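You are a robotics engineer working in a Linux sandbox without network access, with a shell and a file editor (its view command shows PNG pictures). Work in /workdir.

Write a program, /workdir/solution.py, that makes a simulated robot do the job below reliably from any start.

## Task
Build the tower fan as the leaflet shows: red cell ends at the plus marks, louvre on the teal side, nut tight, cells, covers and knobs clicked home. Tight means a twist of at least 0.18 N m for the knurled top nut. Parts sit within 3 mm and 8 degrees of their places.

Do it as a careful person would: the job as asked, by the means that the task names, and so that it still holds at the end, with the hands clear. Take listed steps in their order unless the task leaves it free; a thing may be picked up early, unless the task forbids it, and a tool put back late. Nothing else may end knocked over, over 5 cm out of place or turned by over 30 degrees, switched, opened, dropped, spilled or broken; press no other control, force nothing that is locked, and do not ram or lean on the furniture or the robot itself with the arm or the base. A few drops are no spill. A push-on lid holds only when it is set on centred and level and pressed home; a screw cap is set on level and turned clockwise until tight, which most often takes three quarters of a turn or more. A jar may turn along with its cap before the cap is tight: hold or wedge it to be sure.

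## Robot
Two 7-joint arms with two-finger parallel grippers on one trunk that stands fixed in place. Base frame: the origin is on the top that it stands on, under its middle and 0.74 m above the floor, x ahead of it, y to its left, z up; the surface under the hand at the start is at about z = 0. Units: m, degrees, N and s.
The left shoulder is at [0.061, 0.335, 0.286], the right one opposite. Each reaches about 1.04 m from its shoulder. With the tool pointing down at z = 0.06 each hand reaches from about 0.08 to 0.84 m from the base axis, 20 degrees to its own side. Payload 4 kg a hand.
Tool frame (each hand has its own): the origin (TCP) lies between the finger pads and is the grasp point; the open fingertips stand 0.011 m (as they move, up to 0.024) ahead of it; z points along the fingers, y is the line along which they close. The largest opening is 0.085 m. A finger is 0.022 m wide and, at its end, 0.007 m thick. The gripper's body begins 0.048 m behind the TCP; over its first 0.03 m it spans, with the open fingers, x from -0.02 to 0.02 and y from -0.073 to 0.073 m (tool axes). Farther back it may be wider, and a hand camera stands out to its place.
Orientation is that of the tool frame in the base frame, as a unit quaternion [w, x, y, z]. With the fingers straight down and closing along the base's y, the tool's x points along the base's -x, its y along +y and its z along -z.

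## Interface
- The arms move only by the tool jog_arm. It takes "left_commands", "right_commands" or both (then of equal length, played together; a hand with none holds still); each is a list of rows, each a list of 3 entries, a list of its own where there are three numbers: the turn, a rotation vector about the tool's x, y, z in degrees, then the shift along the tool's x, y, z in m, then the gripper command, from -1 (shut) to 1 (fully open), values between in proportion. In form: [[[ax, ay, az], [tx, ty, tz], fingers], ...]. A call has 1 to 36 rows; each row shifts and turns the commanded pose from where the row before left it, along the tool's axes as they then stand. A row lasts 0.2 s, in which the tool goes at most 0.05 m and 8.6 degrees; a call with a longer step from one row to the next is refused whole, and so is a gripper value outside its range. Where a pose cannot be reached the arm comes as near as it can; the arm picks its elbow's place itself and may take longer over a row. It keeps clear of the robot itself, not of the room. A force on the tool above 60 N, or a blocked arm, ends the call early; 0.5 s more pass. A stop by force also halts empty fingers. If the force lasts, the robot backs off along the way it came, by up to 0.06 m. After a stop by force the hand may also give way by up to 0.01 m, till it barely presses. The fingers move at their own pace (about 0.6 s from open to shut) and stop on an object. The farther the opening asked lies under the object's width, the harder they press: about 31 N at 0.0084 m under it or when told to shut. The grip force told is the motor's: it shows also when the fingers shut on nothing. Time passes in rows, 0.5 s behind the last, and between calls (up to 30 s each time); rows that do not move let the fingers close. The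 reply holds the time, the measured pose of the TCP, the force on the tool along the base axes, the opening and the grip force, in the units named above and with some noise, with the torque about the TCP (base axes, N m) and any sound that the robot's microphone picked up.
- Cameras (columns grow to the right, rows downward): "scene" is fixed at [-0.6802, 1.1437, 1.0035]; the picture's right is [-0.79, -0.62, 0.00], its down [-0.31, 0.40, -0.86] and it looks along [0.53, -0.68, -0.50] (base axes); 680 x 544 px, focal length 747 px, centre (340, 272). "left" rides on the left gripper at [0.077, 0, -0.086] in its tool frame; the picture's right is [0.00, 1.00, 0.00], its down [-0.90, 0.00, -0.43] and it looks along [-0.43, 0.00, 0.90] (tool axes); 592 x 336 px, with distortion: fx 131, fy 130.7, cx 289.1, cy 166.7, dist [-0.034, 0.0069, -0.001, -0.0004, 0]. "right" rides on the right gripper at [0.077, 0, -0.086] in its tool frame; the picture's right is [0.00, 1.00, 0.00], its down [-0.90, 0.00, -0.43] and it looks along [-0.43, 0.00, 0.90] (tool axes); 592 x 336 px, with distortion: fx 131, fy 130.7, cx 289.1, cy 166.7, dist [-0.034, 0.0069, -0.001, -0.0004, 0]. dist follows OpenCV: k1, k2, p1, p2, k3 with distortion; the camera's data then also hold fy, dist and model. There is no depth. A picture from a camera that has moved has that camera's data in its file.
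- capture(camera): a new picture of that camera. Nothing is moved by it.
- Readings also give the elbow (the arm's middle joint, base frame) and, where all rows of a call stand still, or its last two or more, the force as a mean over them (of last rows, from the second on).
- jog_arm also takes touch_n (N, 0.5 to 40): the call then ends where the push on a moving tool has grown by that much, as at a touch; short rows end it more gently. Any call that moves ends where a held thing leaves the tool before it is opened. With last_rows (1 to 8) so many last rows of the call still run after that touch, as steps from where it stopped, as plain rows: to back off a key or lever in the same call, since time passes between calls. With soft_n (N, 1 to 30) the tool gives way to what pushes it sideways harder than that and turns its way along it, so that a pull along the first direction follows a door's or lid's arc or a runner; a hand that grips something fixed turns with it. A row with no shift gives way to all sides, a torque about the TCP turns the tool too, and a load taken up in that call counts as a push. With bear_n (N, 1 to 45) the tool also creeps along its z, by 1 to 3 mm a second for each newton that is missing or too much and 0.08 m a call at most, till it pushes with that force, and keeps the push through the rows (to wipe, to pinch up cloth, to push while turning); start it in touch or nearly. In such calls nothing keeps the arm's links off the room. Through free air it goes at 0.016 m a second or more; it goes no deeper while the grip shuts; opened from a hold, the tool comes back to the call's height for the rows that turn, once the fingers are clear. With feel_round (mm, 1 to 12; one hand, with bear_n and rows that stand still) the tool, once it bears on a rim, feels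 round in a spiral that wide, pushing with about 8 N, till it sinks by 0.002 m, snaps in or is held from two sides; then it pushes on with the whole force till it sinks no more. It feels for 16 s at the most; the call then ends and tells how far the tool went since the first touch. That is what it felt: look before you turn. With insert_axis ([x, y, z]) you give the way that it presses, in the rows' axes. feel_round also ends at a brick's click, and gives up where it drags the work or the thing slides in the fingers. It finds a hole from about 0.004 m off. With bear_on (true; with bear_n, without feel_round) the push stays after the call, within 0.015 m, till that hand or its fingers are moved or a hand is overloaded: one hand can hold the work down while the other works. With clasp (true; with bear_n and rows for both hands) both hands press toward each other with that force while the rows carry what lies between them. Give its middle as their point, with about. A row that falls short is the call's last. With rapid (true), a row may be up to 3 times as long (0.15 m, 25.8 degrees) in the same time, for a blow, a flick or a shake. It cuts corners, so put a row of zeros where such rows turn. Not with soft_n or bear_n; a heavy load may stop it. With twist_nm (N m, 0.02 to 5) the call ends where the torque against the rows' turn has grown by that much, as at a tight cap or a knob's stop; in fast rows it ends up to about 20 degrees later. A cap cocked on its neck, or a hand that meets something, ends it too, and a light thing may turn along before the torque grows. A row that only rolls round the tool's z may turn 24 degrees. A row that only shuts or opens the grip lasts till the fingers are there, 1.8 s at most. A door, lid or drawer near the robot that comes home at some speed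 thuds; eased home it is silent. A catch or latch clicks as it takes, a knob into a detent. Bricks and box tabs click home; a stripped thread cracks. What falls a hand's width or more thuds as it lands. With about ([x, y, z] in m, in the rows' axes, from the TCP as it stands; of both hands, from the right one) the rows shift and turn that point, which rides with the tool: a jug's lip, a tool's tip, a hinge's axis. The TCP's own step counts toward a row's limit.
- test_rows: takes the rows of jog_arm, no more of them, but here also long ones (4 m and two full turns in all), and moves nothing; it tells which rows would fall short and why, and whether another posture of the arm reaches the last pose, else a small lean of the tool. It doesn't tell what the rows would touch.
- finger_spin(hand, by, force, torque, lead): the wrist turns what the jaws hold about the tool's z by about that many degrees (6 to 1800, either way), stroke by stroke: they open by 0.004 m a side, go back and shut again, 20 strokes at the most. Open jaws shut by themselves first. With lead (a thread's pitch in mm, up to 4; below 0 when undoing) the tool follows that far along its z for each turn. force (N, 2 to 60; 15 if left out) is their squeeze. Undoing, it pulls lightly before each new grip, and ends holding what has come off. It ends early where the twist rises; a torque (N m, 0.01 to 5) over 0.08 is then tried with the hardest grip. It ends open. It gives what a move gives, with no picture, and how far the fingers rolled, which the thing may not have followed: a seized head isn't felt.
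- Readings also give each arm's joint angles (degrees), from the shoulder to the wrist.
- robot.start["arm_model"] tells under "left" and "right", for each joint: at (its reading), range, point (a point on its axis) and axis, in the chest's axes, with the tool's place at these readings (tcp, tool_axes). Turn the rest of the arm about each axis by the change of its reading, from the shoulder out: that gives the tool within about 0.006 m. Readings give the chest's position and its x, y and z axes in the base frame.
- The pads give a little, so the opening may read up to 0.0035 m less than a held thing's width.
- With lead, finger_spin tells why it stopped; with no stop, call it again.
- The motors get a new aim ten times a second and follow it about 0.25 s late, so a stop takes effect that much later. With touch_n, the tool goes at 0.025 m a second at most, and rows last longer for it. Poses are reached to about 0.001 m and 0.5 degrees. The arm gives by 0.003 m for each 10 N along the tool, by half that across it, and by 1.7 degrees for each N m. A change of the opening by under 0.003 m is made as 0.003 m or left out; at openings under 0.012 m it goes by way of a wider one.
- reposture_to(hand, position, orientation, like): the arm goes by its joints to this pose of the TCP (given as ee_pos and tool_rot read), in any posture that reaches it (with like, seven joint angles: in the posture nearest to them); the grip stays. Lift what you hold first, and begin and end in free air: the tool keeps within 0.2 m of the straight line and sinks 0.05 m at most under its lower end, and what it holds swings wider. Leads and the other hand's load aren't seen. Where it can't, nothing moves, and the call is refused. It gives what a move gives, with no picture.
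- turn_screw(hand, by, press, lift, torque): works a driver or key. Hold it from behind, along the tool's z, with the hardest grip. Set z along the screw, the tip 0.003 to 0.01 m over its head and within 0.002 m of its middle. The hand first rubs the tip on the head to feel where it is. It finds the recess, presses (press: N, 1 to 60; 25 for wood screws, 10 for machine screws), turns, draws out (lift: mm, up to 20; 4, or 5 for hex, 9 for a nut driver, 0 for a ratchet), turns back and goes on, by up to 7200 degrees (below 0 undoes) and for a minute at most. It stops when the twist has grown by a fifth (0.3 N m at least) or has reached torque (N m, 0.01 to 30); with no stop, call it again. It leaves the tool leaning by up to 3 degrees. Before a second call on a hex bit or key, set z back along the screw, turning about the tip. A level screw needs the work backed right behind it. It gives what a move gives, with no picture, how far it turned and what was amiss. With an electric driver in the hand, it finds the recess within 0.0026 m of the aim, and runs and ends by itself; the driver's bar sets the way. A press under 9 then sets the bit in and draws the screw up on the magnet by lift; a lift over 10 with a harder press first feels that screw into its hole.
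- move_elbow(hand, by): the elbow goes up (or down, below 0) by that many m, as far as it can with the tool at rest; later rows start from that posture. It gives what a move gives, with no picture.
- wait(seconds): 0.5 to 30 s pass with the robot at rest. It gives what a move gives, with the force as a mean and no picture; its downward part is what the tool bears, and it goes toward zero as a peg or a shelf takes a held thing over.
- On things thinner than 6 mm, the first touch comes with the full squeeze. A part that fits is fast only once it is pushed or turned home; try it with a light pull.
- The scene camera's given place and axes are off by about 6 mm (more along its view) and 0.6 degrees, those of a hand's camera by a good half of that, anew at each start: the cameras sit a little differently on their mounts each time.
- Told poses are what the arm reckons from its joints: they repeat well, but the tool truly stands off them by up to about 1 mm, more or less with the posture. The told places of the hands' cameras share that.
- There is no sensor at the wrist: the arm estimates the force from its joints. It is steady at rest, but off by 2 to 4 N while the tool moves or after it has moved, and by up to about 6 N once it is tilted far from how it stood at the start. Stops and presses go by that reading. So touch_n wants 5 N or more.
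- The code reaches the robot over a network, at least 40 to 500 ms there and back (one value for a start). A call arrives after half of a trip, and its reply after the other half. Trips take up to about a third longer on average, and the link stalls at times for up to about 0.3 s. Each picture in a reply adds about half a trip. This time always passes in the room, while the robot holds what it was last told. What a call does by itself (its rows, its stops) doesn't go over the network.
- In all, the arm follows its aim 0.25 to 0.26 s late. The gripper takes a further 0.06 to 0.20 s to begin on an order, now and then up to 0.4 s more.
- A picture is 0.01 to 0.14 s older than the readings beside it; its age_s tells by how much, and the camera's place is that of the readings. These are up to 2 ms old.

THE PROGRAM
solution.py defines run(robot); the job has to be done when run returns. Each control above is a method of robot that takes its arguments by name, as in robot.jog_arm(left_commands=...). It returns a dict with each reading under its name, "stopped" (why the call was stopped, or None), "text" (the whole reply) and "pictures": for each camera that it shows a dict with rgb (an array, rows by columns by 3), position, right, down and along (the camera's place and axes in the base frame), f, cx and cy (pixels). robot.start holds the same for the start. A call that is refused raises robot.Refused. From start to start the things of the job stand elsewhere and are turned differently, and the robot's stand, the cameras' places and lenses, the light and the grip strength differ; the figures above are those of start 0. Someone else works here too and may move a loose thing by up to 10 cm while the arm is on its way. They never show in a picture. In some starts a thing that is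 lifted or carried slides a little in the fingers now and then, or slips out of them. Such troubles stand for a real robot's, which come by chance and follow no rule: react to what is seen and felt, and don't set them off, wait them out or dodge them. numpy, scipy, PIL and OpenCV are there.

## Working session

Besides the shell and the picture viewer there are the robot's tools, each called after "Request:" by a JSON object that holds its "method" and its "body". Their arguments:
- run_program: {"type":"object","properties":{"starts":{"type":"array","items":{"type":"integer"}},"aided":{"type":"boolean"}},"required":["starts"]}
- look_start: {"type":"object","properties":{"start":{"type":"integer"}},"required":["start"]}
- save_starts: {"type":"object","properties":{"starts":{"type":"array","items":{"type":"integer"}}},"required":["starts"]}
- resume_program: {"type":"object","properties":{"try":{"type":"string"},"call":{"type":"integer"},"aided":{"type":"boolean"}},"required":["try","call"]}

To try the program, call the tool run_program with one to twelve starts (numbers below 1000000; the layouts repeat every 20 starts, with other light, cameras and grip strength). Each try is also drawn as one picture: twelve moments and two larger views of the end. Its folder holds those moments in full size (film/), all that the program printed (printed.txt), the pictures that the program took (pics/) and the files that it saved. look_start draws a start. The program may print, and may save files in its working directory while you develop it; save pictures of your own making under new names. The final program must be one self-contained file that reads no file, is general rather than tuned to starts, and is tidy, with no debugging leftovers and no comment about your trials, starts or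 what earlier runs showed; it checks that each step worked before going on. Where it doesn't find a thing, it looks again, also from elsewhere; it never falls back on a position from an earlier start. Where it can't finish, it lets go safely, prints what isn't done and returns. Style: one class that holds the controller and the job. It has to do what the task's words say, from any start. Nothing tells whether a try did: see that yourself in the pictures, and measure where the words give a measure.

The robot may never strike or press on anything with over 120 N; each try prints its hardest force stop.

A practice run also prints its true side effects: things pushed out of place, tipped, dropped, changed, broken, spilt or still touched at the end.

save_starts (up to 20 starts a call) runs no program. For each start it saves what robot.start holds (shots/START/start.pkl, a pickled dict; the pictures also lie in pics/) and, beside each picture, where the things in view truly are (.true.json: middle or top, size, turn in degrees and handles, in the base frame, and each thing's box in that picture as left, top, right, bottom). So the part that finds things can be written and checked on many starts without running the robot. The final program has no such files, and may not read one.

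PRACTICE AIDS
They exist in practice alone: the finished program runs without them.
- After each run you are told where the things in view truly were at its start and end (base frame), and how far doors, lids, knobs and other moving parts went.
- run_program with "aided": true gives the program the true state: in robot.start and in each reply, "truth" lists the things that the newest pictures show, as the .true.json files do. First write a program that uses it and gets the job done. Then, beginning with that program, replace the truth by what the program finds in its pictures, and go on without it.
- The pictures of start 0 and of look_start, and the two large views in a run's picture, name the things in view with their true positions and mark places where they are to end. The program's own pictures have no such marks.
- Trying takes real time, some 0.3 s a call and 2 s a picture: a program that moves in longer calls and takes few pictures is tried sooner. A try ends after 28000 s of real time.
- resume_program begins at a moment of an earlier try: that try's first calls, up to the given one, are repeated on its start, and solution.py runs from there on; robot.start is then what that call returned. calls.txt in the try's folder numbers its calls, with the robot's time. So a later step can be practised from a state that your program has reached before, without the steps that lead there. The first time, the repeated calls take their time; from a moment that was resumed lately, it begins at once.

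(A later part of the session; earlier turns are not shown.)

```bash
cd /workdir && cat src/f_finding.py src/k_motion.py
```

```text
# ---------------------------------------------------------------- finding things by their colours

# Limits of log red/green, log blue/green and log brightness, each against the table beside the spot,
# and how softly they end.
ANY = (-9, 9)
COLOURS = {
    "table": ((-0.03, 0.03), (-0.03, 0.03), (-0.3, 0.12), (0.04, 0.04, 0.2)),
    "white": ((0.0, 0.13), (-0.19, -0.08), (0.1, 9), (0.08, 0.05, 0.4)),
    "cream": ((0.08, 0.25), (-0.36, -0.21), (0.2, 9), (0.08, 0.05, 0.4)),
    "pale": ((-0.04, 0.12), (-0.12, 0.04), (0.28, 9), (0.08, 0.06, 0.26)),
    "dark": ((-0.05, 0.6), (-0.6, 0.05), (-9, -0.3), (0.08, 0.08, 0.27)),
    "black": ((-0.2, 0.3), (-0.3, 0.2), (-9, -1.0), (0.2, 0.2, 0.6)),
    "green": ((-9, -0.4), (-9, -0.35), ANY, (0.25, 0.17, 1)),
    "red": ((0.45, 9), (-0.35, 0.15), ANY, (0.28, 0.15, 1)),
    "teal": ((-9, -0.35), (-0.17, 0.05), ANY, (0.25, 0.1, 1)),
    "blue": ((-9, -0.15), (0.18, 9), ANY, (0.12, 0.1, 1)),
}
Sighting = namedtuple("Sighting", "pose score")
CELL = 3 * MM
WORKTOP = ((-0.18, 0.6), (-0.84, 0.66))


def make_view(hand, picture, mount, opening, solids):
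    """A hand camera's picture, with what the robot leaves clear in it and its tints against the table."""
    axes = np.column_stack([picture[name] for name in ("right", "down", "along")])
    told = frame(picture["position"], Rotation.from_matrix(axes).as_matrix())
    lens = (picture["f"], picture["fy"], picture["cx"], picture["cy"], *picture["dist"])
    beads = hand_beads(opening)
    beads = beads[beads[:, 0] < 0.03]
    beads = np.column_stack([apply(told @ inverse(CAMERA), beads[:, :3]), beads[:, 3] + 1.5 * MM])
    image = cv2.GaussianBlur(picture["rgb"].astype(np.float32), (0, 0), 0.5)
    view = View(hand, image, told, twisted(told, mount), lens, solids, beads, None, None)

    size, logs = image.shape[1::-1], np.log(image + 3)
    tint = np.dstack([logs[..., 0] - logs[..., 1], logs[..., 2] - logs[..., 1], logs.mean(2)])
    coarse = cv2.resize(tint, None, fx=0.25, fy=0.25, interpolation=cv2.INTER_AREA)
    points = back_project(view, 4.0 * np.indices(coarse.shape[:2])[::-1].transpose(1, 2, 0) + 1.5)
    clear = ~hidden(points, view.pose[:3, 3], solids, beads).reshape(coarse.shape[:2])
    on_table = clear & (np.abs(points[:, :2] - (0.16, -0.07)) < (0.23, 0.46)).all(1).reshape(clear.shape)
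    table = np.median(coarse[on_table if on_table.sum() > 50 else clear], axis=0)
    for _ in range(3):
        weight = (clear * np.exp(-0.5 * (((coarse - table) / (0.03, 0.03, 0.2)) ** 2).sum(2)))[..., None]
        spread = cv2.GaussianBlur(np.dstack([weight * (coarse - table), weight]), (0, 0), 4)
        table = table + spread[..., :3] / (spread[..., 3:] + 0.05)
    tint = (tint - cv2.resize(table, size)).astype(np.float32)
    return view._replace(clear=cv2.resize(clear.astype(np.float32), size), tint=tint)


def coloured(tints, colour):
    """How well tints match a colour, from 0 to 1."""
    *limits, softness = COLOURS[colour]
    low, high = np.array(limits).T
    return (1 - np.maximum(low - tints, tints - high) / softness).clip(0, 1).prod(-1)


def colour_share(views, points, colour, others=()):
    """How much of a colour the views show at each point, and how well they see it."""
    total, seen = np.zeros(len(points)), np.zeros(len(points))
    for view in views:
        eye = view.pose[:3, 3]
        weight = (0.3 / np.linalg.norm(points - eye, axis=1).clip(0.2)) ** 3
        near = np.flatnonzero(weight > 0.1)
        pixels = project(view, points[near])
        weight = weight[near] * in_picture(view, pixels) * sample(view.clear, pixels) * ~hidden(points[near], eye, others)
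        total[near] += weight * coloured(sample(view.tint, pixels), colour)
        seen[near] += weight
    return total / (seen + 0.03), seen


def lattice(area, height):
    """Points a CELL apart over an area (its x limits and its y limits), as x by y by 3."""
    x, y = (np.arange(low, high + CELL / 2, CELL) for low, high in area)
    return np.stack(np.broadcast_arrays(x[:, None], y, height), -1)


def stencils(kind, pose):
    """A level slice through each coloured piece of a thing, and the table round it, with a weight for each point."""
    result = []
    for colour, solid in [(kind.colour, kind.solids[0])] + kind.spots:
        solid = posed(pose, [solid])[0]
        extent = np.abs(solid.pose[:3, :3]) @ solid.half
        reach = np.ceil((np.abs(solid.pose[:2, 3] - pose[:2, 3]) + extent[:2]) / CELL + 3) * CELL
        height = solid.pose[2, 3] + extent[2] * (0.95 if abs(solid.pose[2, 2]) > 0.9 or not solid.radius else 0.4)
        points = lattice(np.column_stack([pose[:2, 3] - reach, pose[:2, 3] + reach]), height)
        apart = distance(solid, points)
        inside, ring = apart < 0, (apart > CELL) & (apart < 3 * CELL)
        result.append((colour, points, inside / max(inside.sum(), 1) - ring / ring.sum()))
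    reach = np.ceil(radius_of(kind) / CELL + 9) * CELL
    points = lattice(pose[:2, 3:] + (-reach, reach), 0)
    ring = np.abs(np.linalg.norm((points - pose[:3, 3])[..., :2], axis=2) - reach + 2 * CELL) < 2 * CELL
    return result + [("table", points, ring / ring.sum())]


def radius_of(kind):
    return np.linalg.norm(kind.solids[0].half[:2]) if kind.solids[0].radius < kind.solids[0].half[0] else kind.solids[0].half.max()


def overall(scores):
    """One score from those of a thing's stencils."""
    *pieces, table = np.clip(scores, 0, 1)
    return (np.exp(np.log(np.add(pieces, 0.03)).mean(0)) - 0.03) * np.minimum(table / 0.6, 1)


def likeness(views, kind, pose, others=()):
    """How well the views show a thing's colours inside it and not round it, from 0 to 1."""
    scores = []
    for colour, points, weights in stencils(kind, pose):
        shares, seen = colour_share(views, points[weights != 0], colour, others)
        seen, inside = seen.clip(0, 0.3), weights[weights != 0] > 0
        scores.append(np.subtract(*(shares[k] @ seen[k] / (seen[k].sum() + 0.02 * k.sum() + 1e-9) for k in (inside, ~inside))))
    return float(max(overall(scores), 0))


def likely_poses(views, kind, rest, area, others, count):
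    """The likeliest free places in an area for a thing that rests like `rest`, but for its place and its yaw."""
    first = posed(rest, kind.solids)[0]
    is_round = first.radius >= first.half[0] and abs(first.pose[2, 2]) > 0.9
    yaws = [0] if is_round else np.arange(0, 360 if kind.spots else 180, 5 if first.half.max() > 0.05 else 10)
    padded = np.array(area) + np.array([-1, 1]) * np.ceil(first.half.max() / CELL + 6) * CELL
    maps, scores = {}, []
    for yaw in yaws:
        pieces = []
        for colour, points, weights in stencils(kind, standing(0, 0, 0, yaw) @ rest):
            layer = colour, round(points[0, 0, 2], 3)
            if layer not in maps:
                grid = lattice(padded, layer[1])
                maps[layer] = colour_share(views, grid.reshape(-1, 3), colour)[0].reshape(grid.shape[:2])
            pieces.append(cv2.filter2D(maps[layer], -1, weights))
        scores.append(overall(pieces))
    best, turn = np.max(scores, 0), np.argmax(scores, 0)
    within = ((grid[..., :2] >= np.array(area)[:, 0]) & (grid[..., :2] <= np.array(area)[:, 1])).all(-1)
    peaks = np.argwhere(within & (best == maximum_filter(best, 7)) & (best > 0.02))
    poses = [standing(*grid[i, j, :2], 0, yaws[turn[i, j]]) @ rest for i, j in peaks[np.argsort(-best[tuple(peaks.T)])]]
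    return list(itertools.islice((pose for pose in poses if is_free(kind, pose, others)), count))


def is_free(kind, pose, others):
    """Whether a thing can be at `pose` without lying deep in other things."""
    beads = beads_in(posed(pose, kind.solids[:1]))
    return clearance(others, beads[None, :, :3], beads[:, 3])[0] > -5 * MM


def nearest_views(views, pose, count):
    """The views that see a place from nearest."""
    seen = [colour_share([view], pose[None, :3, 3], "table")[1][0] for view in views]
    return [views[k] for k in np.argsort(seen)[::-1][:count] if seen[k] > 0]


def sighting(views, kind, pose, others):
    """A thing fitted near `pose` on the table, and how sure it is that it is there, from 0 to 1."""
    views = nearest_views(views, pose, 6)
    if not views:
        return Sighting(pose, 0.0)
    fit = fit_shape(views, kind.solids, pose, (3, 3, 0, 0, 0, 3), others + posed(pose, kind.extras))
    return Sighting(fit.pose, float(np.sqrt(fit.support * likeness(views, kind, fit.pose, others))))


def front_wall(views, others):
    """Solids for the cartons and the leaning leaflet that stand where the free table ends."""
    grid = lattice(((0.3, 0.62), WORKTOP[1]), 0)
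    shares, seen = colour_share(views, grid.reshape(-1, 3), "table", others)
    evidence = gaussian_filter1d(((shares - 0.35) * seen.clip(0, 0.2)).reshape(grid.shape[:2]), 3, axis=1).cumsum(0)
    known = evidence.max(0) > 0.8
    y = grid[0, :, 1]
    front = np.interp(y, y[known], grid[evidence.argmax(0), 0, 0][known]) if known.any() else np.full(len(y), 0.38)
    solids = []
    for strip in np.array_split(np.arange(len(y)), 25):
        x, across = np.percentile(front[strip], 25) / MM, (y[strip[0]] / MM - 2, y[strip[-1]] / MM + 2)
        solids += [block((x, 900), across, (0, 185)), block((x + 50, 900), across, (0, 290))]
    return solids


# ---------------------------------------------------------------- the controller and the job

# Places for the left hand to look from (x, y, yaw, pitch); the right hand's are their mirror images.
LOOKOUTS = [(0.28, 0.10, 0, 10), (0.13, 0.12, 0, -15), (0.29, 0.42, 0, 10), (0.12, 0.57, 60, 0)]
MORE_LOOKOUTS = [(-0.05, 0.55, 130, 0), (-0.03, 0.18, 200, 0), (0.25, 0.25, 0, 0)]
SEARCH_ORDER = ("cover", "plate", "cell", "drum", "motor", "knob", "side", "louvre", "mesh", "nut")
SURE, DOUBTFUL = 0.45, 0.3
# How far a part may be off in the fingers (tool axes, mm and degrees): off the table, out of the rack, after a slide.
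SQUARE_HOLD, LEANING_HOLD, SLID_HOLD = (0.8, 0.4, 0.7, 0.4, 0.4, 0.4), (0.8, 0.4, 0.7, 0.5, 1.5, 0.5), (3, 0.5, 3, 0.5, 5, 0.5)
GIVE = 0.28 * MM  # of the arm, for each newton
NUT_TORQUE, NUT_TORQUE_NEEDED = 0.25, 0.18


class Setback(Exception):
    """A move or a step did not work out; it may be tried anew."""


class Refusal(Setback):
    """The robot would not make a move."""


class Thing:
    """A thing in the room. One that sits in the rack or on the base has that as its host, and a seat there."""

    def __init__(self, kind, pose, host=None, seat=None):
        self.kind, self.pose, self.host, self.seat = kind, pose, host, seat


class FanBuilder:
    def __init__(self, robot):
        self.robot, self.state = robot, robot.start
        chest = np.array(robot.start["chest position"])
        self.arms = {hand: arm_from_model(robot.start["arm_model"][hand], chest) for hand in HANDS}
        self.bias = {hand: np.zeros(3) for hand in HANDS}
        self.aim = {hand: self.tool(hand) for hand in HANDS}
        self.jaws = {hand: WIDEST for hand in HANDS}
        self.mounts = {hand: np.zeros(6) for hand in HANDS}
        self.rng = np.random.default_rng(0)
        self.things, self.base, self.held = [], None, None
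        self.clicked = False
        self.room, self.walls_seen = list(UNSEEN_ROOM), False
        self.rests = {hand: self.rest_posture(hand) for hand in HANDS}

    # ------------------------------------------------------------ readings and simple moves

    def order(self, control, **arguments):
        try:
            self.state = getattr(self.robot, control)(**arguments)
        except self.robot.Refused as refusal:
            raise Refusal(f"{control} was refused: {refusal}")
        self.clicked |= any(sound in self.state["text"] for sound in ("snap", "click"))
        hold = self.held
        if hold and not self.jaws[hold.hand] and (
                "left the tool" in (self.state["stopped"] or "") or self.opening(hold.hand) < hold.width - 6 * MM):
            self.things.remove(hold.part)
            self.held, self.aim[hold.hand] = None, self.tool(hold.hand)
            raise Setback(f"the {hold.part.kind} has left the fingers")
        return self.state

    def joints(self, hand):
        return np.radians(self.state[hand + "_joint angles"])

    def told(self, hand):
        w, x, y, z = self.state[hand + "_tool_rot"]
        return frame(self.state[hand + "_ee_pos"], Rotation.from_quat([x, y, z, w]).as_matrix())

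    def tool(self, hand):
        """The tool's pose as the hand's camera would have it."""
        return shifted(self.told(hand), self.bias[hand])

    def opening(self, hand):
        return self.state[hand + "_gripper_width"]

    def force(self, hand):
        return np.array(self.state[hand + "_contact_force"])

    def jog(self, hand, *poses, pace=0.035, rest=0, **options):
        """Straight moves through the poses, `pace` m a row, then `rest` still rows. True unless it was stopped."""
        fingers = float(2 * self.jaws[hand] / WIDEST - 1)
        track = [self.aim[hand]]
        for pose in poses:
            start, (length, angle) = track[-1], gap(track[-1], pose)
            count = int(max(length / pace, angle / 8.4)) + 1
            track += [blend(start, pose, (k + 1) / count) for k in range(count)]
        track += track[-1:] * rest
        steps = [inverse(a) @ b for a, b in zip(track, track[1:])]
        rows = [[np.degrees(rotation_vector(s[:3, :3])).tolist(), s[:3, 3].tolist(), fingers] for s in steps]
        for first in range(0, len(rows), 36):
            if self.order("jog_arm", **{hand + "_commands": rows[first:first + 36]}, **options)["stopped"]:
                self.aim[hand] = self.tool(hand)
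                return False
        self.aim[hand] = self.tool(hand) if "bear_n" in options or "soft_n" in options else track[-1]
        return True

    def move(self, hand, *poses, **options):
        """A jog that has to arrive."""
        if not self.jog(hand, *poses, **options):
            raise Setback(f"the {hand} hand was stopped: {self.state['stopped']}")
        length, angle = gap(self.tool(hand), self.aim[hand])
        if length > 4 * MM or angle > 3:
            raise Setback(f"the {hand} hand fell short")

    def set_jaws(self, hand, opening):
        self.jaws[hand] = float(np.clip(opening, 0, WIDEST))
        self.jog(hand, rest=2)

    # ------------------------------------------------------------ travel

    def obstacles(self, hand, *ignored, resting=False):
        """What an arm must keep clear of, with the other arm where it is or at rest."""
        other = HANDS[1 - HANDS.index(hand)]
        solids = self.room + MAST + [column(self.arms[hand])]
        solids += arm_solids(self.arms[other], self.rests[other] if resting else self.joints(other))
        return solids + self.others(*ignored)

    def others(self, *ignored):
        """The solids of all things but those named and the one in hand."""
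        return [solid for thing in self.things if thing not in ignored and not (self.held and thing is self.held.part)
                for solid in bulk(thing)]

    def beads(self, hand):
        beads = hand_beads(self.opening(hand))
        if self.held and self.held.hand == hand:
            beads = np.vstack([beads_in(posed(self.held.in_hand, KINDS[self.held.part.kind].solids)), beads])
        return beads

    def travel(self, hand, joints):
        """Takes the arm to a posture through free air, by another route if the robot refuses one."""
        arm, solids, beads = self.arms[hand], self.obstacles(hand), self.beads(hand)
        for attempt in range(4):
            if self.stands_at(hand, joints):
                return
            route = find_route(arm, self.joints(hand), joints, solids, beads, self.rng, direct=not attempt)
            if route is None:
                break
            with suppress(Refusal):
                for posture, start in zip(route, [self.joints(hand)] + route):
                    track = tool_track(arm, start, posture)
                    if can_trace(arm, self.joints(hand), track, posture, solids):
                        self.jog(hand, *track, pace=0.049)
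                    else:
                        self.swing(hand, start)
                    self.swing(hand, posture)
                return
        raise Refusal(f"the {hand} arm finds no free way")

    def stands_at(self, hand, joints):
        both = np.array([joints, self.joints(hand)])
        points, _, rotation = forward(self.arms[hand], both)
        length, angle = gap(*tool_poses(points, rotation))
        return (length < 4 * MM and angle < 2 and np.linalg.norm(points[0, 3] - points[1, 3]) < 0.05
                and np.abs(both[0] - both[1]).max() < 0.6)

    def swing(self, hand, joints):
        """Goes by the joints to a posture."""
        if self.stands_at(hand, joints):
            return
        pose = tool_pose(self.arms[hand], joints)
        x, y, z, w = Rotation.from_matrix(pose[:3, :3]).as_quat()
        self.order("reposture_to", hand=hand, position=pose[:3, 3].tolist(), orientation=[w, x, y, z],
                   like=np.degrees(joints).tolist())
        self.aim[hand] = self.tool(hand)
        if self.state["stopped"]:
            raise Setback(f"the {hand} arm was stopped: {self.state['stopped']}")

    def rest_posture(self, hand):
        side = 1 if hand == "left" else -1
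        pose = frame((0.33, 0.5 * side, 0.4), pointing_down(30 * side))
        joints = postures(self.arms[hand], pose[None], (0,))[1]
        return joints[np.argmax(joints[:, 5])]

    def make_way_for(self, hand):
        other = HANDS[1 - HANDS.index(hand)]
        self.travel(other, self.rests[other])
```

```bash
cd /workdir && cat src/l_sight.py src/m_plan.py src/n_handling.py
```

```text
    # ------------------------------------------------------------ looking

    def look(self, hand):
        """A picture from a hand's camera; its data also tell where the tool stands."""
        picture = self.robot.capture(camera=hand)["pictures"][hand]
        solids = MAST + [solid for side in HANDS
                         for solid in arm_solids(self.arms[side], self.joints(side))[:3 if side == hand else None]]
        if self.held:
            solids = posed(self.tool(self.held.hand) @ self.held.in_hand, KINDS[self.held.part.kind].solids) + solids
        view = make_view(hand, picture, self.mounts[hand], self.opening(hand), solids)
        self.aim[hand] = view.told @ inverse(CAMERA)
        self.bias[hand] = self.aim[hand][:3, 3] - self.told(hand)[:3, 3]
        return view

    def survey(self, afresh=False):
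        """Pictures of the whole table from the empty hands; `afresh`, from more and from other places."""
        views = []
        for hand, side in zip(HANDS, (1, -1)):
            if self.held and self.held.hand == hand:
                continue
            self.make_way_for(hand)
            for x, y, yaw, pitch in LOOKOUTS + (MORE_LOOKOUTS if afresh else []):
                x, y, yaw = np.array([x, side * y, side * yaw]) + afresh * self.rng.normal(0, (0.025, 0.04, 15))
                paths = np.array([[frame((x, y, z), pointing_down(yaw, pitch))] for z in (0.28, 0.34)])
                way = best_way(self.arms[hand], paths, self.beads(hand), self.obstacles(hand), self.joints(hand), (0, 1))
                with suppress(Refusal):
                    if way:
                        self.travel(hand, way.joints)
                        self.jog(hand, rest=1)
                        views.append(self.look(hand))
        return views

    def riders(self, host):
        return [thing for thing in self.things if thing.host is host]

    def shape_of(self, thing):
        riders = self.riders(thing)
        return carrying(thing.kind, [(rider.kind, rider.seat) for rider in riders]) if riders else KINDS[thing.kind]

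    def note(self, thing, pose):
        """Takes note of where a thing is, and with it what it carries."""
        thing.pose = pose
        for rider in self.riders(thing):
            rider.pose = pose @ rider.seat

    def search(self, views, shape, rests, area, others):
        """The best sighting in an area of a shape that rests in one of the given ways."""
        fixed = MAST + [column(arm) for arm in self.arms.values()] + (self.room[1:] if self.walls_seen else [])
        found = [sighting(views, shape, pose, others)
                 for rest in rests for pose in likely_poses(views, shape, rest, area, others + fixed, 5)]
        return max(found, key=lambda seen: seen.score, default=Sighting(None, 0.0))

    def spot(self, thing, views, reach):
        """Looks for a thing where it was, then within `reach` of there. Whether it was found."""
        shape, others = self.shape_of(thing), self.others(thing, *self.riders(thing))
        seen = sighting(views, shape, thing.pose, others)
        if seen.score < SURE:
            rest = shifted(thing.pose, -thing.pose[:3, 3] * (1, 1, 0))
            rest = frame(rotation=spin(EZ, -yaw_of(rest))) @ rest
            area = np.clip(thing.pose[:2, 3:] + (-reach, reach), *np.array(WORKTOP).T[..., None])
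            elsewhere = self.search(views, shape, [rest], area, others)
            seen = elsewhere if elsewhere.score > seen.score + 0.05 else seen
        if seen.score > DOUBTFUL:
            self.note(thing, seen.pose)
        return seen.score > DOUBTFUL

    def find_fixtures(self, views):
        """Finds the base, the rack with its panels, and the cartons."""
        for kind, content in (("base", []), ("rack", RACKED)):
            host = next((thing for thing in self.things if thing.kind == kind), None)
            if host:
                found = self.spot(host, views, 1.5)
            else:
                seen = self.search(views, carrying(kind, content), [np.eye(4)], WORKTOP, self.others())
                found, host = seen.score > DOUBTFUL, Thing(kind, seen.pose)
                if found:
                    self.things += [host] + [Thing(name, host.pose @ seat, host, seat) for name, seat in content]
            if not found:
                raise Setback(f"the {kind} is not to be seen")
            self.base = self.base or host
        if not self.walls_seen:
            self.room = [TABLE] + front_wall(views, self.others())

    def missing(self, kind):
        return sum(step.kind == kind for step in STEPS) - sum(thing.kind == kind for thing in self.things)

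    def find_parts(self, views):
        """Checks on the loose parts and looks for those that are missing."""
        for thing in [thing for thing in self.things if thing.kind in SEARCH_ORDER and not thing.host]:
            if not (self.held and thing is self.held.part or self.spot(thing, views, 0.02)):
                self.things.remove(thing)
        for needed in (SURE, DOUBTFUL):
            for kind in SEARCH_ORDER:
                while self.missing(kind):
                    seen = self.search(views, KINDS[kind], [resting(KINDS[kind])], WORKTOP, self.others())
                    if seen.score < needed:
                        break
                    self.things.append(Thing(kind, seen.pose))
            if not self.walls_seen:
                self.room, self.walls_seen = [TABLE] + front_wall(views, self.others()), True

    def circle_base(self, hand):
        """Pictures of the base from four sides."""
        self.make_way_for(hand)
        offsets = [np.zeros(3)] + [spin(EZ, angle)[:, 0] * radius for radius in (0.04, 0.08) for angle in range(0, 360, 45)]
        paths = [[frame(self.base.pose[:3, 3] + offset + 0.195 * EZ, pointing_down(yaw + 40 * k)) for k in range(7)]
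                 for offset in offsets for yaw in range(0, 360, 45)]
        way = best_way(self.arms[hand], np.array(paths), self.beads(hand), self.obstacles(hand), self.joints(hand),
                       np.repeat(20 * np.linalg.norm(offsets, axis=1), 8))
        views = []
        if way:
            self.travel(hand, way.joints)
            for pose in way.poses[::2]:
                self.move(hand, pose, rest=2)
                views.append(self.look(hand))
        return views

    def get_bearings(self):
        """Finds out how the cameras sit on the hands, and where everything is."""
        views = self.survey()
        self.find_fixtures(views)
        for hand in reversed(HANDS):
            views += self.circle_base(hand)
            own = nearest_views([view for view in views if view.hand == hand], self.base.pose, 7)
            others = self.others(self.base) + posed(self.base.pose, KINDS["base"].extras)
            mount, pose, support = fit_mount(own, KINDS["base"].solids, self.base.pose, others)
            if support < 0.4:
                raise Setback("the base does not show alike in all pictures")
            self.mounts[hand] = mount
            self.note(self.base, pose)
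        views = [view._replace(pose=twisted(view.told, self.mounts[view.hand])) for view in views]
        self.find_fixtures(views)
        self.find_parts(views)

    def check_hold(self, view):
        """Sees how the part sits in the fingers; it may have slid."""
        hold, solids = self.held, KINDS[self.held.part.kind].solids
        tool, view = view.told @ inverse(CAMERA), view._replace(solids=view.solids[len(solids):])
        others = self.others() + posed(tool @ hold.in_hand, KINDS[hold.part.kind].extras)
        near, far = (fit_shape([view], solids, tool @ hold.grasped, spread, others, tool)
                     for spread in (hold.spread, SLID_HOLD))
        has_slid = far.support > near.support + 0.12
        hold.in_hand = inverse(tool) @ (far if has_slid else near).pose
        if has_slid:
            hold.grasped = hold.in_hand

    def check_tower(self, view):
        """Sees where the tower stands. Whether that is about where it was."""
        before, others = self.base.pose, self.others(self.base, *self.riders(self.base))
        level = standing(*before[:2, 3], 0, yaw_of(before))
        fit = fit_shape([view], self.shape_of(self.base).solids, level, (2, 2, 0.6, 0, 0, 1.5),
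                        others + posed(level, KINDS["base"].extras))
        if fit.support > 0.4:
            self.note(self.base, fit.pose)
        elif not self.spot(self.base, [view], 0.13):
            raise Setback("the base is not where it was")
        length, angle = gap(before, self.base.pose)
        return length < 8 * MM and angle < 8

    # ------------------------------------------------------------ choosing grips and places

    def put_way(self, hand, kind, in_hand, width, goals, solids, near):
        """The best way down to one of the goals for a part that is held as `in_hand` tells."""
        bottom = beads_in(posed(goals[0], KINDS[kind].solids))[:, 2].min()
        lift = 0.05 if kind == "base" else max(CARRY_HEIGHT - bottom, 0.04)
        paths = [line(raised(goal, lift), goal, spacing=0.03) @ turn @ inverse(in_hand)
                 for goal in goals for turn in KINDS[kind].turns]
        return best_way(self.arms[hand], np.array(paths), hand_beads(loosened(width)), solids, near)

    def take_way(self, hand, part, grip, solids, near):
        """The best way to a grip: from afar to the hovering place, and from there straight down."""
        paths = []
        for turn in KINDS[part.kind].turns:
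            at = part.pose @ turn @ grip.pose
            hover = raised(at, HOVER)
            paths.append([shifted(hover, 0.04 * EZ - 0.03 * at[:3, 2]), hover, blend(hover, at, 0.5), at])
        return best_way(self.arms[hand], np.array(paths), hand_beads(gaping(grip.width)), solids, near)

    def plan(self, part, goals, grips):
        """The hand, grip and way that take a part up so that it can be put at one of the goals, or None."""
        best = None
        solids = {hand: self.obstacles(hand, part, resting=True) for hand in HANDS}
        for grip, hand in itertools.product(sorted(grips, key=lambda g: g.cost), HANDS):
            if best and grip.cost >= best.cost:
                break
            put = self.put_way(hand, part.kind, inverse(grip.pose), grip.width, goals, solids[hand], self.rests[hand])
            take = put and self.take_way(hand, part, grip, solids[hand], put.joints)
            if take and (not best or grip.cost + take.cost + put.cost < best.cost):
                best = Plan(hand, part, grip, take, grip.cost + take.cost + put.cost)
        return best

    def has_room(self, pose):
        """Whether every part can be built in with ease on a base that stands at `pose`."""
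        solids = {hand: self.obstacles(hand, self.base, resting=True) for hand in HANDS}
        tower = bulk(Thing("base", pose))
        for step in STEPS:
            goals = [raised(pose @ step.seat, step.release)]
            ways = (self.put_way(hand, step.kind, inverse(grip.pose), grip.width, goals, solids[hand] + tower, self.rests[hand])
                    for grip in grips_for(step) for hand in HANDS)
            if not any(way and way.cost < 3.5 for way in ways):
                return False
            tower += bulk(Thing(step.kind, pose @ step.seat))
        return True

    def free_places(self, thing, margin):
        """Places on the table in front of the robot where a thing can stand, and how much room each has round it."""
        places = lattice(((0.15, 0.39), (-0.3, 0.3)), 0.012)[::5, ::5].reshape(-1, 3)
        solids = self.others(thing) + self.room[1:] + MAST + [column(arm) for arm in self.arms.values()]
        room = clearance(solids, places[:, None], np.array([radius_of(KINDS[thing.kind])]), 0.1)
        return places[room > margin, :2], room[room > margin]

    # ------------------------------------------------------------ taking and letting go

    def take(self, parts, goals, grips):
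        """Takes up one of the parts in a grip that suits the goals. False if there is no such grip."""
        for _ in range(3):
            plan = min(filter(None, (self.plan(part, goals, grips) for part in parts)), key=lambda p: p.cost, default=None)
            if plan is None:
                return False
            hand, part, planned = plan.hand, plan.part, plan.part.pose
            self.make_way_for(hand)
            self.travel(hand, plan.way.joints)
            self.jaws[hand] = gaping(plan.grip.width)
            self.move(hand, plan.way.poses[1], rest=3)
            self.aim_at(part, self.look(hand))
            length, angle = gap(planned, part.pose)
            if length < 7 * MM and angle < 8:
                self.grasp(hand, part, plan.grip, part.pose @ inverse(planned) @ plan.way.poses)
                return True
            self.move(hand, plan.way.poses[0])
        raise Setback(f"the {part.kind} keeps moving")

    def aim_at(self, part, view):
        """Finds a part under the hand."""
        if part.host:
            fit = fit_shape([view], KINDS[part.kind].solids, part.pose, (2, 2, 0.3, 1, 1, 1.5), self.others(part))
            if fit.support > 0.35:
                part.pose = fit.pose
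                return
        elif self.spot(part, [view], 0.13):
            return
        raise Setback(f"the {part.kind} is not where it was")

    def grasp(self, hand, part, grip, path):
        self.move(hand, path[1])
        self.move(hand, path[-1], touch_n=12, rest=1)
        self.set_jaws(hand, 0)
        if abs(self.opening(hand) - grip.width) > 4 * MM:
            self.set_jaws(hand, gaping(grip.width))
            raise Setback(f"the {part.kind} is not between the fingers")
        self.held = SimpleNamespace(hand=hand, part=part, width=self.opening(hand), in_hand=inverse(grip.pose),
                                    grasped=inverse(grip.pose), spread=LEANING_HOLD if part.host else SQUARE_HOLD)
        part.host = None
        self.move(hand, path[1], pace=0.015)
        self.move(hand, path[0], rest=2)

    def height_of_load(self):
        return (self.tool(self.held.hand) @ self.held.in_hand)[2, 3]

    def lower(self, height, force, pace):
        """Lowers the part in hand straight down to a height, or until it pushes with `force`."""
        hand = self.held.hand
        return self.jog(hand, raised(self.aim[hand], height - self.height_of_load()), touch_n=force, pace=pace)

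    def let_go(self, clear):
        """Opens the fingers a little and rises to the height `clear`."""
        hand, part = self.held.hand, self.held.part
        self.note(part, self.tool(hand) @ self.held.in_hand)
        self.set_jaws(hand, loosened(self.held.width))
        self.held = None
        self.move(hand, raised(self.aim[hand], 0.025), pace=0.01)
        self.move(hand, raised(self.aim[hand], max(clear - self.aim[hand][2, 3], 0)), rest=2)

    def carry_to(self, goals):
        """Carries the part in hand to the start of its way down to one of the goals, and gives that way."""
        hold, hand = self.held, self.held.hand
        self.make_way_for(hand)
        way = self.put_way(hand, hold.part.kind, hold.in_hand, hold.width, goals, self.obstacles(hand), self.joints(hand))
        if way is None:
            raise Setback(f"there is no way to put the {hold.part.kind} down")
        self.travel(hand, way.joints)
        self.move(hand, way.poses[0], rest=2)
        return way

    def set_down(self, goals):
        """Sets the part in hand down on the table."""
        hand, part = self.held.hand, self.held.part
        way = self.carry_to(goals)
        goal = way.poses[-1] @ self.held.in_hand
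        self.move(hand, raised(way.poses[-1], 0.015))
        self.lower(goal[2, 3] - 5 * MM, 6, 0.002)
        self.let_go(way.poses[-1][2, 3] + 0.06)
        self.note(part, goal)
        if not self.spot(part, [self.look(hand)], 0.05):
            raise Setback(f"the {part.kind} does not stand where it was put")

    def open_places(self, part):
        """Poses in which a part stands upright with much room round it."""
        places, room = self.free_places(part, 0.012)
        best = places[np.argsort(-room.round(2) + 0.05 * np.linalg.norm(places - (0.27, 0), axis=1))[:12:3]]
        if not len(best):
            raise Setback("there is no free place on the table")
        yaws = np.arange(0, 360 / len(KINDS[part.kind].turns), 30)
        return [standing(x, y, 0, yaw) @ resting(KINDS[part.kind]) for x, y in best for yaw in yaws]

    def bring_out(self, parts):
        """Sets a part that is awkward to take down in the open."""
        goals = self.open_places(parts[0])
        if not self.take(parts, goals, KINDS[parts[0].kind].grips):
            raise Setback(f"the {parts[0].kind} cannot be reached")
        self.set_down(goals)
```

```bash
cd /workdir && cat src/o_job.py src/z_run.py tails/log.py tails/full.py tails/n1.py off.py
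```

```text
    # ------------------------------------------------------------ building a part in

    def line_up(self, step):
        """Brings the part in hand to just over its way in, by sight. Gives the height at which the hand is clear."""
        hold, hand = self.held, self.held.hand
        for _ in range(3):
            way = self.carry_to([raised(self.base.pose @ step.seat, step.release)])
            seat = raised(inverse(self.base.pose) @ way.poses[-1] @ hold.in_hand, -step.release)
            view = self.look(hand)
            self.check_hold(view)
            if self.check_tower(view):
                break
        else:
            raise Setback("the base keeps moving")
        for margin in (0.012, 0, 0):
            goal = raised(self.base.pose @ seat, step.entry + 6 * MM) @ inverse(hold.in_hand)
            self.move(hand, raised(goal, max(self.aim[hand][2, 3] - goal[2, 3], 0)), raised(goal, margin))
            self.move(hand, goal, touch_n=8, rest=2)
            view = self.look(hand)
            self.check_hold(view)
            if not self.check_tower(view):
                raise Setback("the base has moved")
            goal = raised(self.base.pose @ seat, step.entry + 6 * MM) @ inverse(hold.in_hand)
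            length, angle = gap(self.aim[hand], goal)
            if length < 2.5 * MM and angle < 1.5:
                break
        self.move(hand, goal, rest=1)
        return way.poses[0][2, 3]

    def insert(self, step):
        """Lowers the part into its guides, feeling for them if it meets a rim."""
        hand, home = self.held.hand, (self.base.pose @ step.seat)[2, 3]
        self.clicked = False
        for attempt in range(3):
            self.lower(home + step.release + MM, 8, 0.004)
            if self.clicked or self.height_of_load() < home + step.slack:
                return
            if attempt < 2:
                self.jog(hand, rest=2, bear_n=12, feel_round=4, insert_axis=(-self.aim[hand][2, :3]).tolist())
        raise Setback(f"the {step.name} does not go in")

    def push_home(self, step):
        """Pushes the part down till it clicks, or firmly if it has no catch."""
        hand, home = self.held.hand, (self.base.pose @ step.seat)[2, 3]
        for extra in (0, 6, 12):
            self.lower(home - 0.016, step.push + extra, 0.001)
            self.jog(hand, raised(self.aim[hand], max(self.force(hand)[2] - 3, 0) * GIVE), pace=0.003, rest=1)
            if self.clicked or step.push < CLICK:
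                return
        raise Setback(f"the {step.name} does not click")

    def twist(self, hand, by, torque):
        """Turns the nut on; gives the twist that it has met and how far the fingers have rolled."""
        text = self.order("finger_spin", hand=hand, by=by, force=20, torque=torque, lead=1.0)["text"]
        self.aim[hand] = self.tool(hand)
        slipping = re.search(r"at about ([\d.]+) N m", text)
        return torque if "rose to the torque" in text else float(slipping[1]) if slipping else 0.0

    def tighten_nut(self):
        """Runs the nut down its thread, then tightens it till it has twice met the twist."""
        hand = self.held.hand
        self.jaws[hand] = loosened(self.held.width)
        if not any(self.twist(hand, 1080, 0.07) for _ in range(4)):
            raise Setback("the nut does not take")
        twists = []
        for _ in range(6):
            twists.append(self.twist(hand, 120, NUT_TORQUE))
            if sum(twist > NUT_TORQUE_NEEDED + 0.02 for twist in twists) == 2:
                return
        raise Setback("the nut does not get tight")

    def build_in(self, step):
        if not self.held:
            parts = [thing for thing in self.things if thing.kind == step.kind and thing.host is not self.base]
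            if not parts:
                raise Setback(f"the {step.name} is not to be seen")
            goals = [raised(self.base.pose @ step.seat, step.release)]
            if not self.take(parts, goals, grips_for(step)):
                self.bring_out(parts)
                if not self.take(parts, goals, grips_for(step)):
                    raise Setback(f"no grip suits the {step.name}")
        hand, part = self.held.hand, self.held.part
        clear = self.line_up(step)
        self.insert(step)
        if step.push:
            self.push_home(step)
        if step.kind == "nut":
            self.tighten_nut()
        self.let_go(clear)
        part.host, part.seat = self.base, step.seat
        self.note(self.base, self.base.pose)
        self.check_tower(self.look(hand))

    # ------------------------------------------------------------ the job

    def make_room(self):
        """Moves the base, as little as will do, if the hands lack room round it."""
        if self.has_room(self.base.pose):
            return
        places = self.free_places(self.base, 0.005)[0]
        for x, y in places[np.argsort(np.linalg.norm(places - self.base.pose[:2, 3], axis=1))][::3]:
            goal = standing(x, y, 0, yaw_of(self.base.pose))
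            if self.has_room(goal) and self.take([self.base], [goal], KINDS["base"].grips):
                return self.set_down([goal])

    def rise(self):
        """Lifts both hands straight up, clear of everything on the table."""
        for hand in HANDS:
            goal = raised(self.aim[hand], max(0.34 - self.aim[hand][2, 3], 0))
            goal[0, 3] = min(goal[0, 3], 0.4)
            self.jog(hand, raised(self.aim[hand], goal[2, 3] - self.aim[hand][2, 3]), goal, pace=0.02)

    def recover(self, attempt):
        """Gets the hands clear after a setback and, unless it is the first with a part in hand, starts afresh."""
        self.rise()
        if self.held and attempt == 1:
            return
        if self.held and self.held.part.kind not in dict(RACKED):
            self.set_down(self.open_places(self.held.part))
        if self.walls_seen:
            views = self.survey(afresh=True)
            self.find_fixtures(views)
            self.find_parts(views)

    def persist(self, name, action, *arguments):
        """Tries an action until it works, a few times at most."""
        for attempt in range(4):
            try:
                if attempt:
                    self.recover(attempt)
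                return action(*arguments)
            except Setback as setback:
                print(f"{name}: {setback}")
        raise Setback(f"{name} failed")

    def build(self):
        todo = list(STEPS)
        try:
            self.rise()
            self.persist("looking round", self.get_bearings)
            self.persist("making room", self.make_room)
            while todo:
                self.persist(todo[0].name, self.build_in, todo[0])
                todo.pop(0)
        except Setback:
            print("Not done:", ", ".join(step.name for step in todo))
        for hand in HANDS:
            with suppress(Setback):
                self.travel(hand, self.rests[hand])


def run(robot):
    FanBuilder(robot).build()

import pickle, time, os, sys, builtins, re, traceback
LOG=open('log.txt','w')
def print(*a): builtins.print(*a,file=LOG,flush=True)
NAMES={'tower base':'base','ring motor':'motor','top plate':'plate','impeller drum':'drum','grooved side':'side','slatted louvre':'louvre','intake mesh':'mesh','knurled top nut':'nut','tower cell':'cell','cell cover':'cover','fluted knob':'knob'}
def R(a,n=1,k=1000): return (np.asarray(a)*k).round(n).tolist()
def short(t):
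    t=re.sub(r'(left|right) joints allow a turn.*','',t); t=re.sub(r'stopped in row.*the force on the tool changed by as much as was asked.*','TOUCH',t)
    return re.sub(r'\s+',' ',' '.join(l for l in t.split('\n') if not re.match(r'(left|right)_|chest|clock',l)))[:400]
class Spy:
    def __init__(s,robot): s.r=robot; s.start=robot.start; s.Refused=robot.Refused; s.calls=0; s.last=None
    def __getattr__(s,name):
        def call(**a):
            s.calls+=1; s.last=getattr(s.r,name)(**a); return s.last
        return call
_fit=fit_shape
FITS=[]
def fit_shape(*a,**k):
    f=_fit(*a,**k); FITS.append(f); return f
_sighting=sighting
SIGHTS=[]
def sighting(*a,**k):
    f=_sighting(*a,**k); SIGHTS.append(f); return f
class Logged(FanBuilder):
    verbose=False; tag='survey'; truth=(); t_grasp=0; nominal=None
    def order(self, control, **a):
        try: r=FanBuilder.order(self,control,**a)
        except Refusal as e: print('  REFUSED',self.robot.calls,control,R(a.get('position',[0]),0),a.get('like') and np.round(a['like']).tolist(),self.held and self.held.part.kind,str(e)[-60:]); raise
        except Setback as e:
            h=a.get('hand') or ('left' if 'left_commands' in a else 'right')
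            print('  LOST',self.robot.calls,control,R(self.state[h+'_ee_pos'],0),'after',round(self.state['clock']-self.t_grasp,1),'s',short(self.state['text'])[:70]); raise
        h=a.get('hand') or ('left' if 'left_commands' in a else 'right')
        if self.verbose or r['stopped'] or 'heard' in r['text']:
            print('  #',self.robot.calls,control,{k:v for k,v in a.items() if 'commands' not in k and k not in('like','orientation','position','insert_axis')},R(r[h+'_ee_pos']),'z',self.held and R(self.height_of_load()),'F',r[h+'_contact_force'],'Tz',r[h+'_torque'][2],'w',r[h+'_gripper_width'],'|',short(r['text']))
        return r
    def state_dict(self):
        return dict(things=[(t.kind,t.pose,t.host and self.things.index(t.host),t.seat) for t in self.things],room=[tuple(s) for s in self.room],walls_seen=self.walls_seen,
            held=self.held and dict(vars(self.held),part=self.things.index(self.held.part)),bias=dict(self.bias),aim=dict(self.aim),jaws=dict(self.jaws),mounts=dict(self.mounts),arms={h:tuple(a) for h,a in self.arms.items()})
    def restore(self,d):
        self.things=[Thing(k,p,h,s) for k,p,h,s in d['things']]
        for t in self.things: t.host=None if t.host is None else self.things[t.host]
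        self.base=next((t for t in self.things if t.kind=='base'),None); self.room=[Solid(*r) for r in d['room']]; self.walls_seen=d['walls_seen']
        self.held=d['held'] and SimpleNamespace(**dict(d['held'],part=self.things[d['held']['part']]))
        for k in ('bias','aim','jaws','mounts'): setattr(self,k,dict(d[k]))
    def look(self,hand):
        v=FanBuilder.look(self,hand); r=self.robot.last; d=dict(r['pictures'][hand]); t=r.get('truth') or []
        self.truth=t['things'] if isinstance(t,dict) else t
        d.update(truth=self.truth,read={k:v for k,v in self.state.items() if k not in('pictures','truth','arm_model')},hand=hand,tag=self.tag,mount=self.mounts[hand],**self.state_dict())
        pickle.dump(d,open(f'cap_{self.robot.calls:04d}_{self.tag}.pkl','wb'))
        return v
    def err(self,kind,pose):
        c=[t for t in self.truth if NAMES.get(t['name'])==kind]
        if not c: return ''
        P=[standing(*t['centre'][:2],t['centre'][2]-(0.076 if kind=='base' else 0),t['yaw']) for t in c]; k=int(np.argmin([gap(p,pose)[0] for p in P]))
        n=len(KINDS[kind].turns); per=360 if kind=='base' else 360/n
        return f"err {R(pose[:3,3]-P[k][:3,3])} yaw {0 if per<90 else round((yaw_of(pose)-c[k]['yaw']+per/2)%per-per/2,1)} tilt {tilt_of(pose):.1f}/{c[k]['tilt']}"
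    def check_hold(self,view):
        g=self.held.grasped; FanBuilder.check_hold(self,view); h=self.held; e=h.in_hand@inverse(g)
        print('  hold',self.robot.calls,[round(f.support,2) for f in FITS[-2:]],FITS[-2].count,'moved',R(h.in_hand[:3,3]-g[:3,3]),R(rotation_vector(e[:3,:3]),1,57.3),self.err(h.part.kind,view.told@inverse(CAMERA)@h.in_hand),'| nominal',self.nominal is not None and self.err(h.part.kind,view.told@inverse(CAMERA)@self.nominal)[4:])
    def check_tower(self,view):
        b=self.base.pose; n=len(FITS)
        try: return FanBuilder.check_tower(self,view)
        finally: print('  tower',self.robot.calls,round(FITS[n].support,2),FITS[n].count,'moved',R(self.base.pose[:3,3]-b[:3,3]),self.err('base',self.base.pose))
    def aim_at(self,part,view):
        b=part.pose; n=len(FITS); m=len(SIGHTS)
        try: FanBuilder.aim_at(self,part,view)
        finally: print('  aim',self.robot.calls,part.kind,[round(f.support,2) for f in FITS[n:n+1]],[round(f.score,2) for f in SIGHTS[m:]],'moved',R(part.pose[:3,3]-b[:3,3]),self.err(part.kind,part.pose))
    def grasp(self,hand,part,grip,path):
        print('  grasp',hand,'pitch',round(np.degrees(np.arcsin(grip.pose[2,0]))),R(part.pose[:3,3],0)); self.t_grasp=self.state['clock']; self.nominal=inverse(grip.pose); FanBuilder.grasp(self,hand,part,grip,path); self.tag='put_'+part.kind
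    def take(self,parts,*a):
        self.tag='take_'+parts[0].kind; return FanBuilder.take(self,parts,*a)
    def survey(self,*a,**k):
        self.tag='survey'; return FanBuilder.survey(self,*a,**k)
    def circle_base(self,*a):
        self.tag='spin'; return FanBuilder.circle_base(self,*a)
    def insert(self,step):
        self.verbose=True; print('  home',R((self.base.pose@step.seat)[2,3])); return FanBuilder.insert(self,step)
    def let_go(self,*a):
        self.verbose=False; self.tag='after_'+self.held.part.kind; return FanBuilder.let_go(self,*a)
    def recover(self,*a):
        self.verbose=False; print('  RECOVER',self.robot.calls); return FanBuilder.recover(self,*a)
    def find_parts(self,views):
        FanBuilder.find_parts(self,views); print('  things',' '.join(f'{t.kind}({t.pose[0,3]*1000:.0f},{t.pose[1,3]*1000:.0f}'+(f',t{tilt_of(t.pose):.0f})' if tilt_of(t.pose)>10 else ')') for t in self.things if t.host is not self.base),'MISSING',[k for k in SEARCH_ORDER if self.missing(k)])
    def persist(self,name,*a):
        pickle.dump(self.state_dict(),open(f'state_{self.robot.calls:04d}.pkl','wb'))
        print('==',name,'call',self.robot.calls,'clock',self.state['clock'],'cpu',round(time.process_time())); return FanBuilder.persist(self,name,*a)
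def run(robot):
    s=Logged(Spy(robot))
    try: s.build(); print('END',s.robot.calls,s.state['clock'])
    except Exception: print(traceback.format_exc()); raise
def run(robot):
    def show(tag,r):
        t=robot.capture(camera='right').get('truth') or []; t=t['things'] if isinstance(t,dict) else t
        print(tag,R(r['right_ee_pos']),'F',r['right_contact_force'],'T',r['right_torque'],'w',r['right_gripper_width'],r['right_grasp_force'],'j7',r['right_joint angles'][6],short(r['text']),[(u['name'][:9],u['yaw'],u['centre'][2]) for u in t if 'nut' in u['name'] or 'base' in u['name']]); return t
    show('start',robot.wait(seconds=1))
    for tq in (0.12,0.18,0.25,0.25,0.35,0.5):
        t=show(f'spin {tq}',robot.finger_spin(hand='right',by=180,force=20,torque=tq,lead=1.0))
    print([u for u in t if 'nut' in u['name']])
import sys,time,pickle,glob,os
for f in sorted(glob.glob('/workdir/src/[a-j]_*.py')): exec(compile(open(f).read(),f,'exec'))
from PIL import Image
from dev import tile
NAMES={'tower base':'base','ring motor':'motor','top plate':'plate','impeller drum':'drum','grooved side':'side','slatted louvre':'louvre','intake mesh':'mesh','knurled top nut':'nut','tower cell':'cell','cell cover':'cover','fluted knob':'knob','slotted block':'rack'}
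def R(a,n=1,k=1000): return (np.asarray(a)*k).round(n).tolist()
def loadv(f,mounts=None):
    d=pickle.load(open(f,'rb')); h=d['hand']; rd=d['read']; S=list(MAST)
    for o in HANDS: S+=arm_solids(Arm(*d['arms'][o]),np.radians(rd[o+'_joint angles']))[:3 if o==h else None]
    m=mounts[h] if mounts else d['mount']
    return make_view(h,d,m,rd[h+'_gripper_width'],S),d
def truths(d):
    t=d['truth']; t=t['things'] if isinstance(t,dict) else t
    return [SimpleNamespace(kind=NAMES[u['name']],t=u,pose=standing(*u['centre'][:2],u['centre'][2]-(0.076 if 'base' in u['name'] else 0),u['yaw'])) for u in t if u['name'] in NAMES]
def draw(view,sets,centre=None,size=50,zoom=4,others=()):
    c=project(view,centre if centre is not None else sets[0][0].pose[:3,3]); x0,y0=int(c[0]-size),int(c[1]-size)
    M=np.array([[zoom,0,(-x0+.5)*zoom-.5],[0,zoom,(-y0+.5)*zoom-.5]],float)
    im=cv2.warpAffine(view.image,M,(2*size*zoom,)*2,flags=cv2.INTER_CUBIC).clip(0,255).astype(np.uint8)
    for S,col in zip(sets,[(255,0,255),(255,255,0),(0,255,255)]*9):
        p,_,rim=visible_outline(view,S,list(others))
        for q,r in zip(project(view,p)@M[:,:2].T+M[:,2],rim): cv2.circle(im,(int(q[0]*16),int(q[1]*16)),12 if r else 6,col,-1,cv2.LINE_AA,4)
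    return im
def cal(run,tags=('spin',)):
    V=[loadv(f,{h:np.zeros(6) for h in HANDS}) for f in sorted(glob.glob(run+'/cap*.pkl')) if any(t in f for t in tags)]
    out={}
    for h in HANDS:
        vs=[v for v,d in V if v.hand==h]; b=[t for v,d in V if v.hand==h for t in truths(d) if t.kind=='base'][-1]
        B=KINDS['base'].solids
        m,p,s=fit_mount(vs,B,b.pose,posed(b.pose,KINDS['base'].extras)); out[h]=(m,p,s,b.pose)
    return out

def mounts(run):
    f=run+'/mounts.pk'
    if not os.path.exists(f): o=cal(run,('spin','survey') if '010' in run or '009' in run else ('survey','take_base')); pickle.dump({h:o[h][0] for h in HANDS},open(f,'wb'))
    return pickle.load(open(f,'rb'))
def alltruth(V):
    out=[]
    for v,d in V:
        for t in truths(d):
            if not any(u.kind==t.kind and gap(u.pose,t.pose)[0]<0.004 for u in out): out.append(t)
    return out

def robot_from(f):
    """FanBuilder with the state stored in a capture."""
    src=''.join(open(g).read() for g in sorted(glob.glob('/workdir/src/[k-y]_*.py')))
    if 'FanBuilder' not in globals(): exec(compile(src,'cls','exec'),globals())
    d=pickle.load(open(f,'rb')); s=FanBuilder.__new__(FanBuilder); s.state=d.get('read'); s.arms={h:Arm(*a) for h,a in d['arms'].items()}
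    s.things=[Thing(k,p,h,e) for k,p,h,e in d['things']]
    for t in s.things: t.host=None if t.host is None else s.things[t.host]
    s.base=next((t for t in s.things if t.kind=='base'),None); s.room=[Solid(*r) for r in d['room']]; s.walls_seen=d['walls_seen']
    s.held=d['held'] and SimpleNamespace(**dict(d['held'],part=s.things[d['held']['part']]))
    for k in ('bias','aim','jaws','mounts'): setattr(s,k,dict(d[k]))
    s.rng=np.random.default_rng(0); s.rests={h:s.rest_posture(h) for h in HANDS}
    if 'hand' not in d: return s,None,d
    s.robot=SimpleNamespace(capture=lambda camera:dict(pictures={camera:d}))
    return s,s.look(d['hand']),d
```

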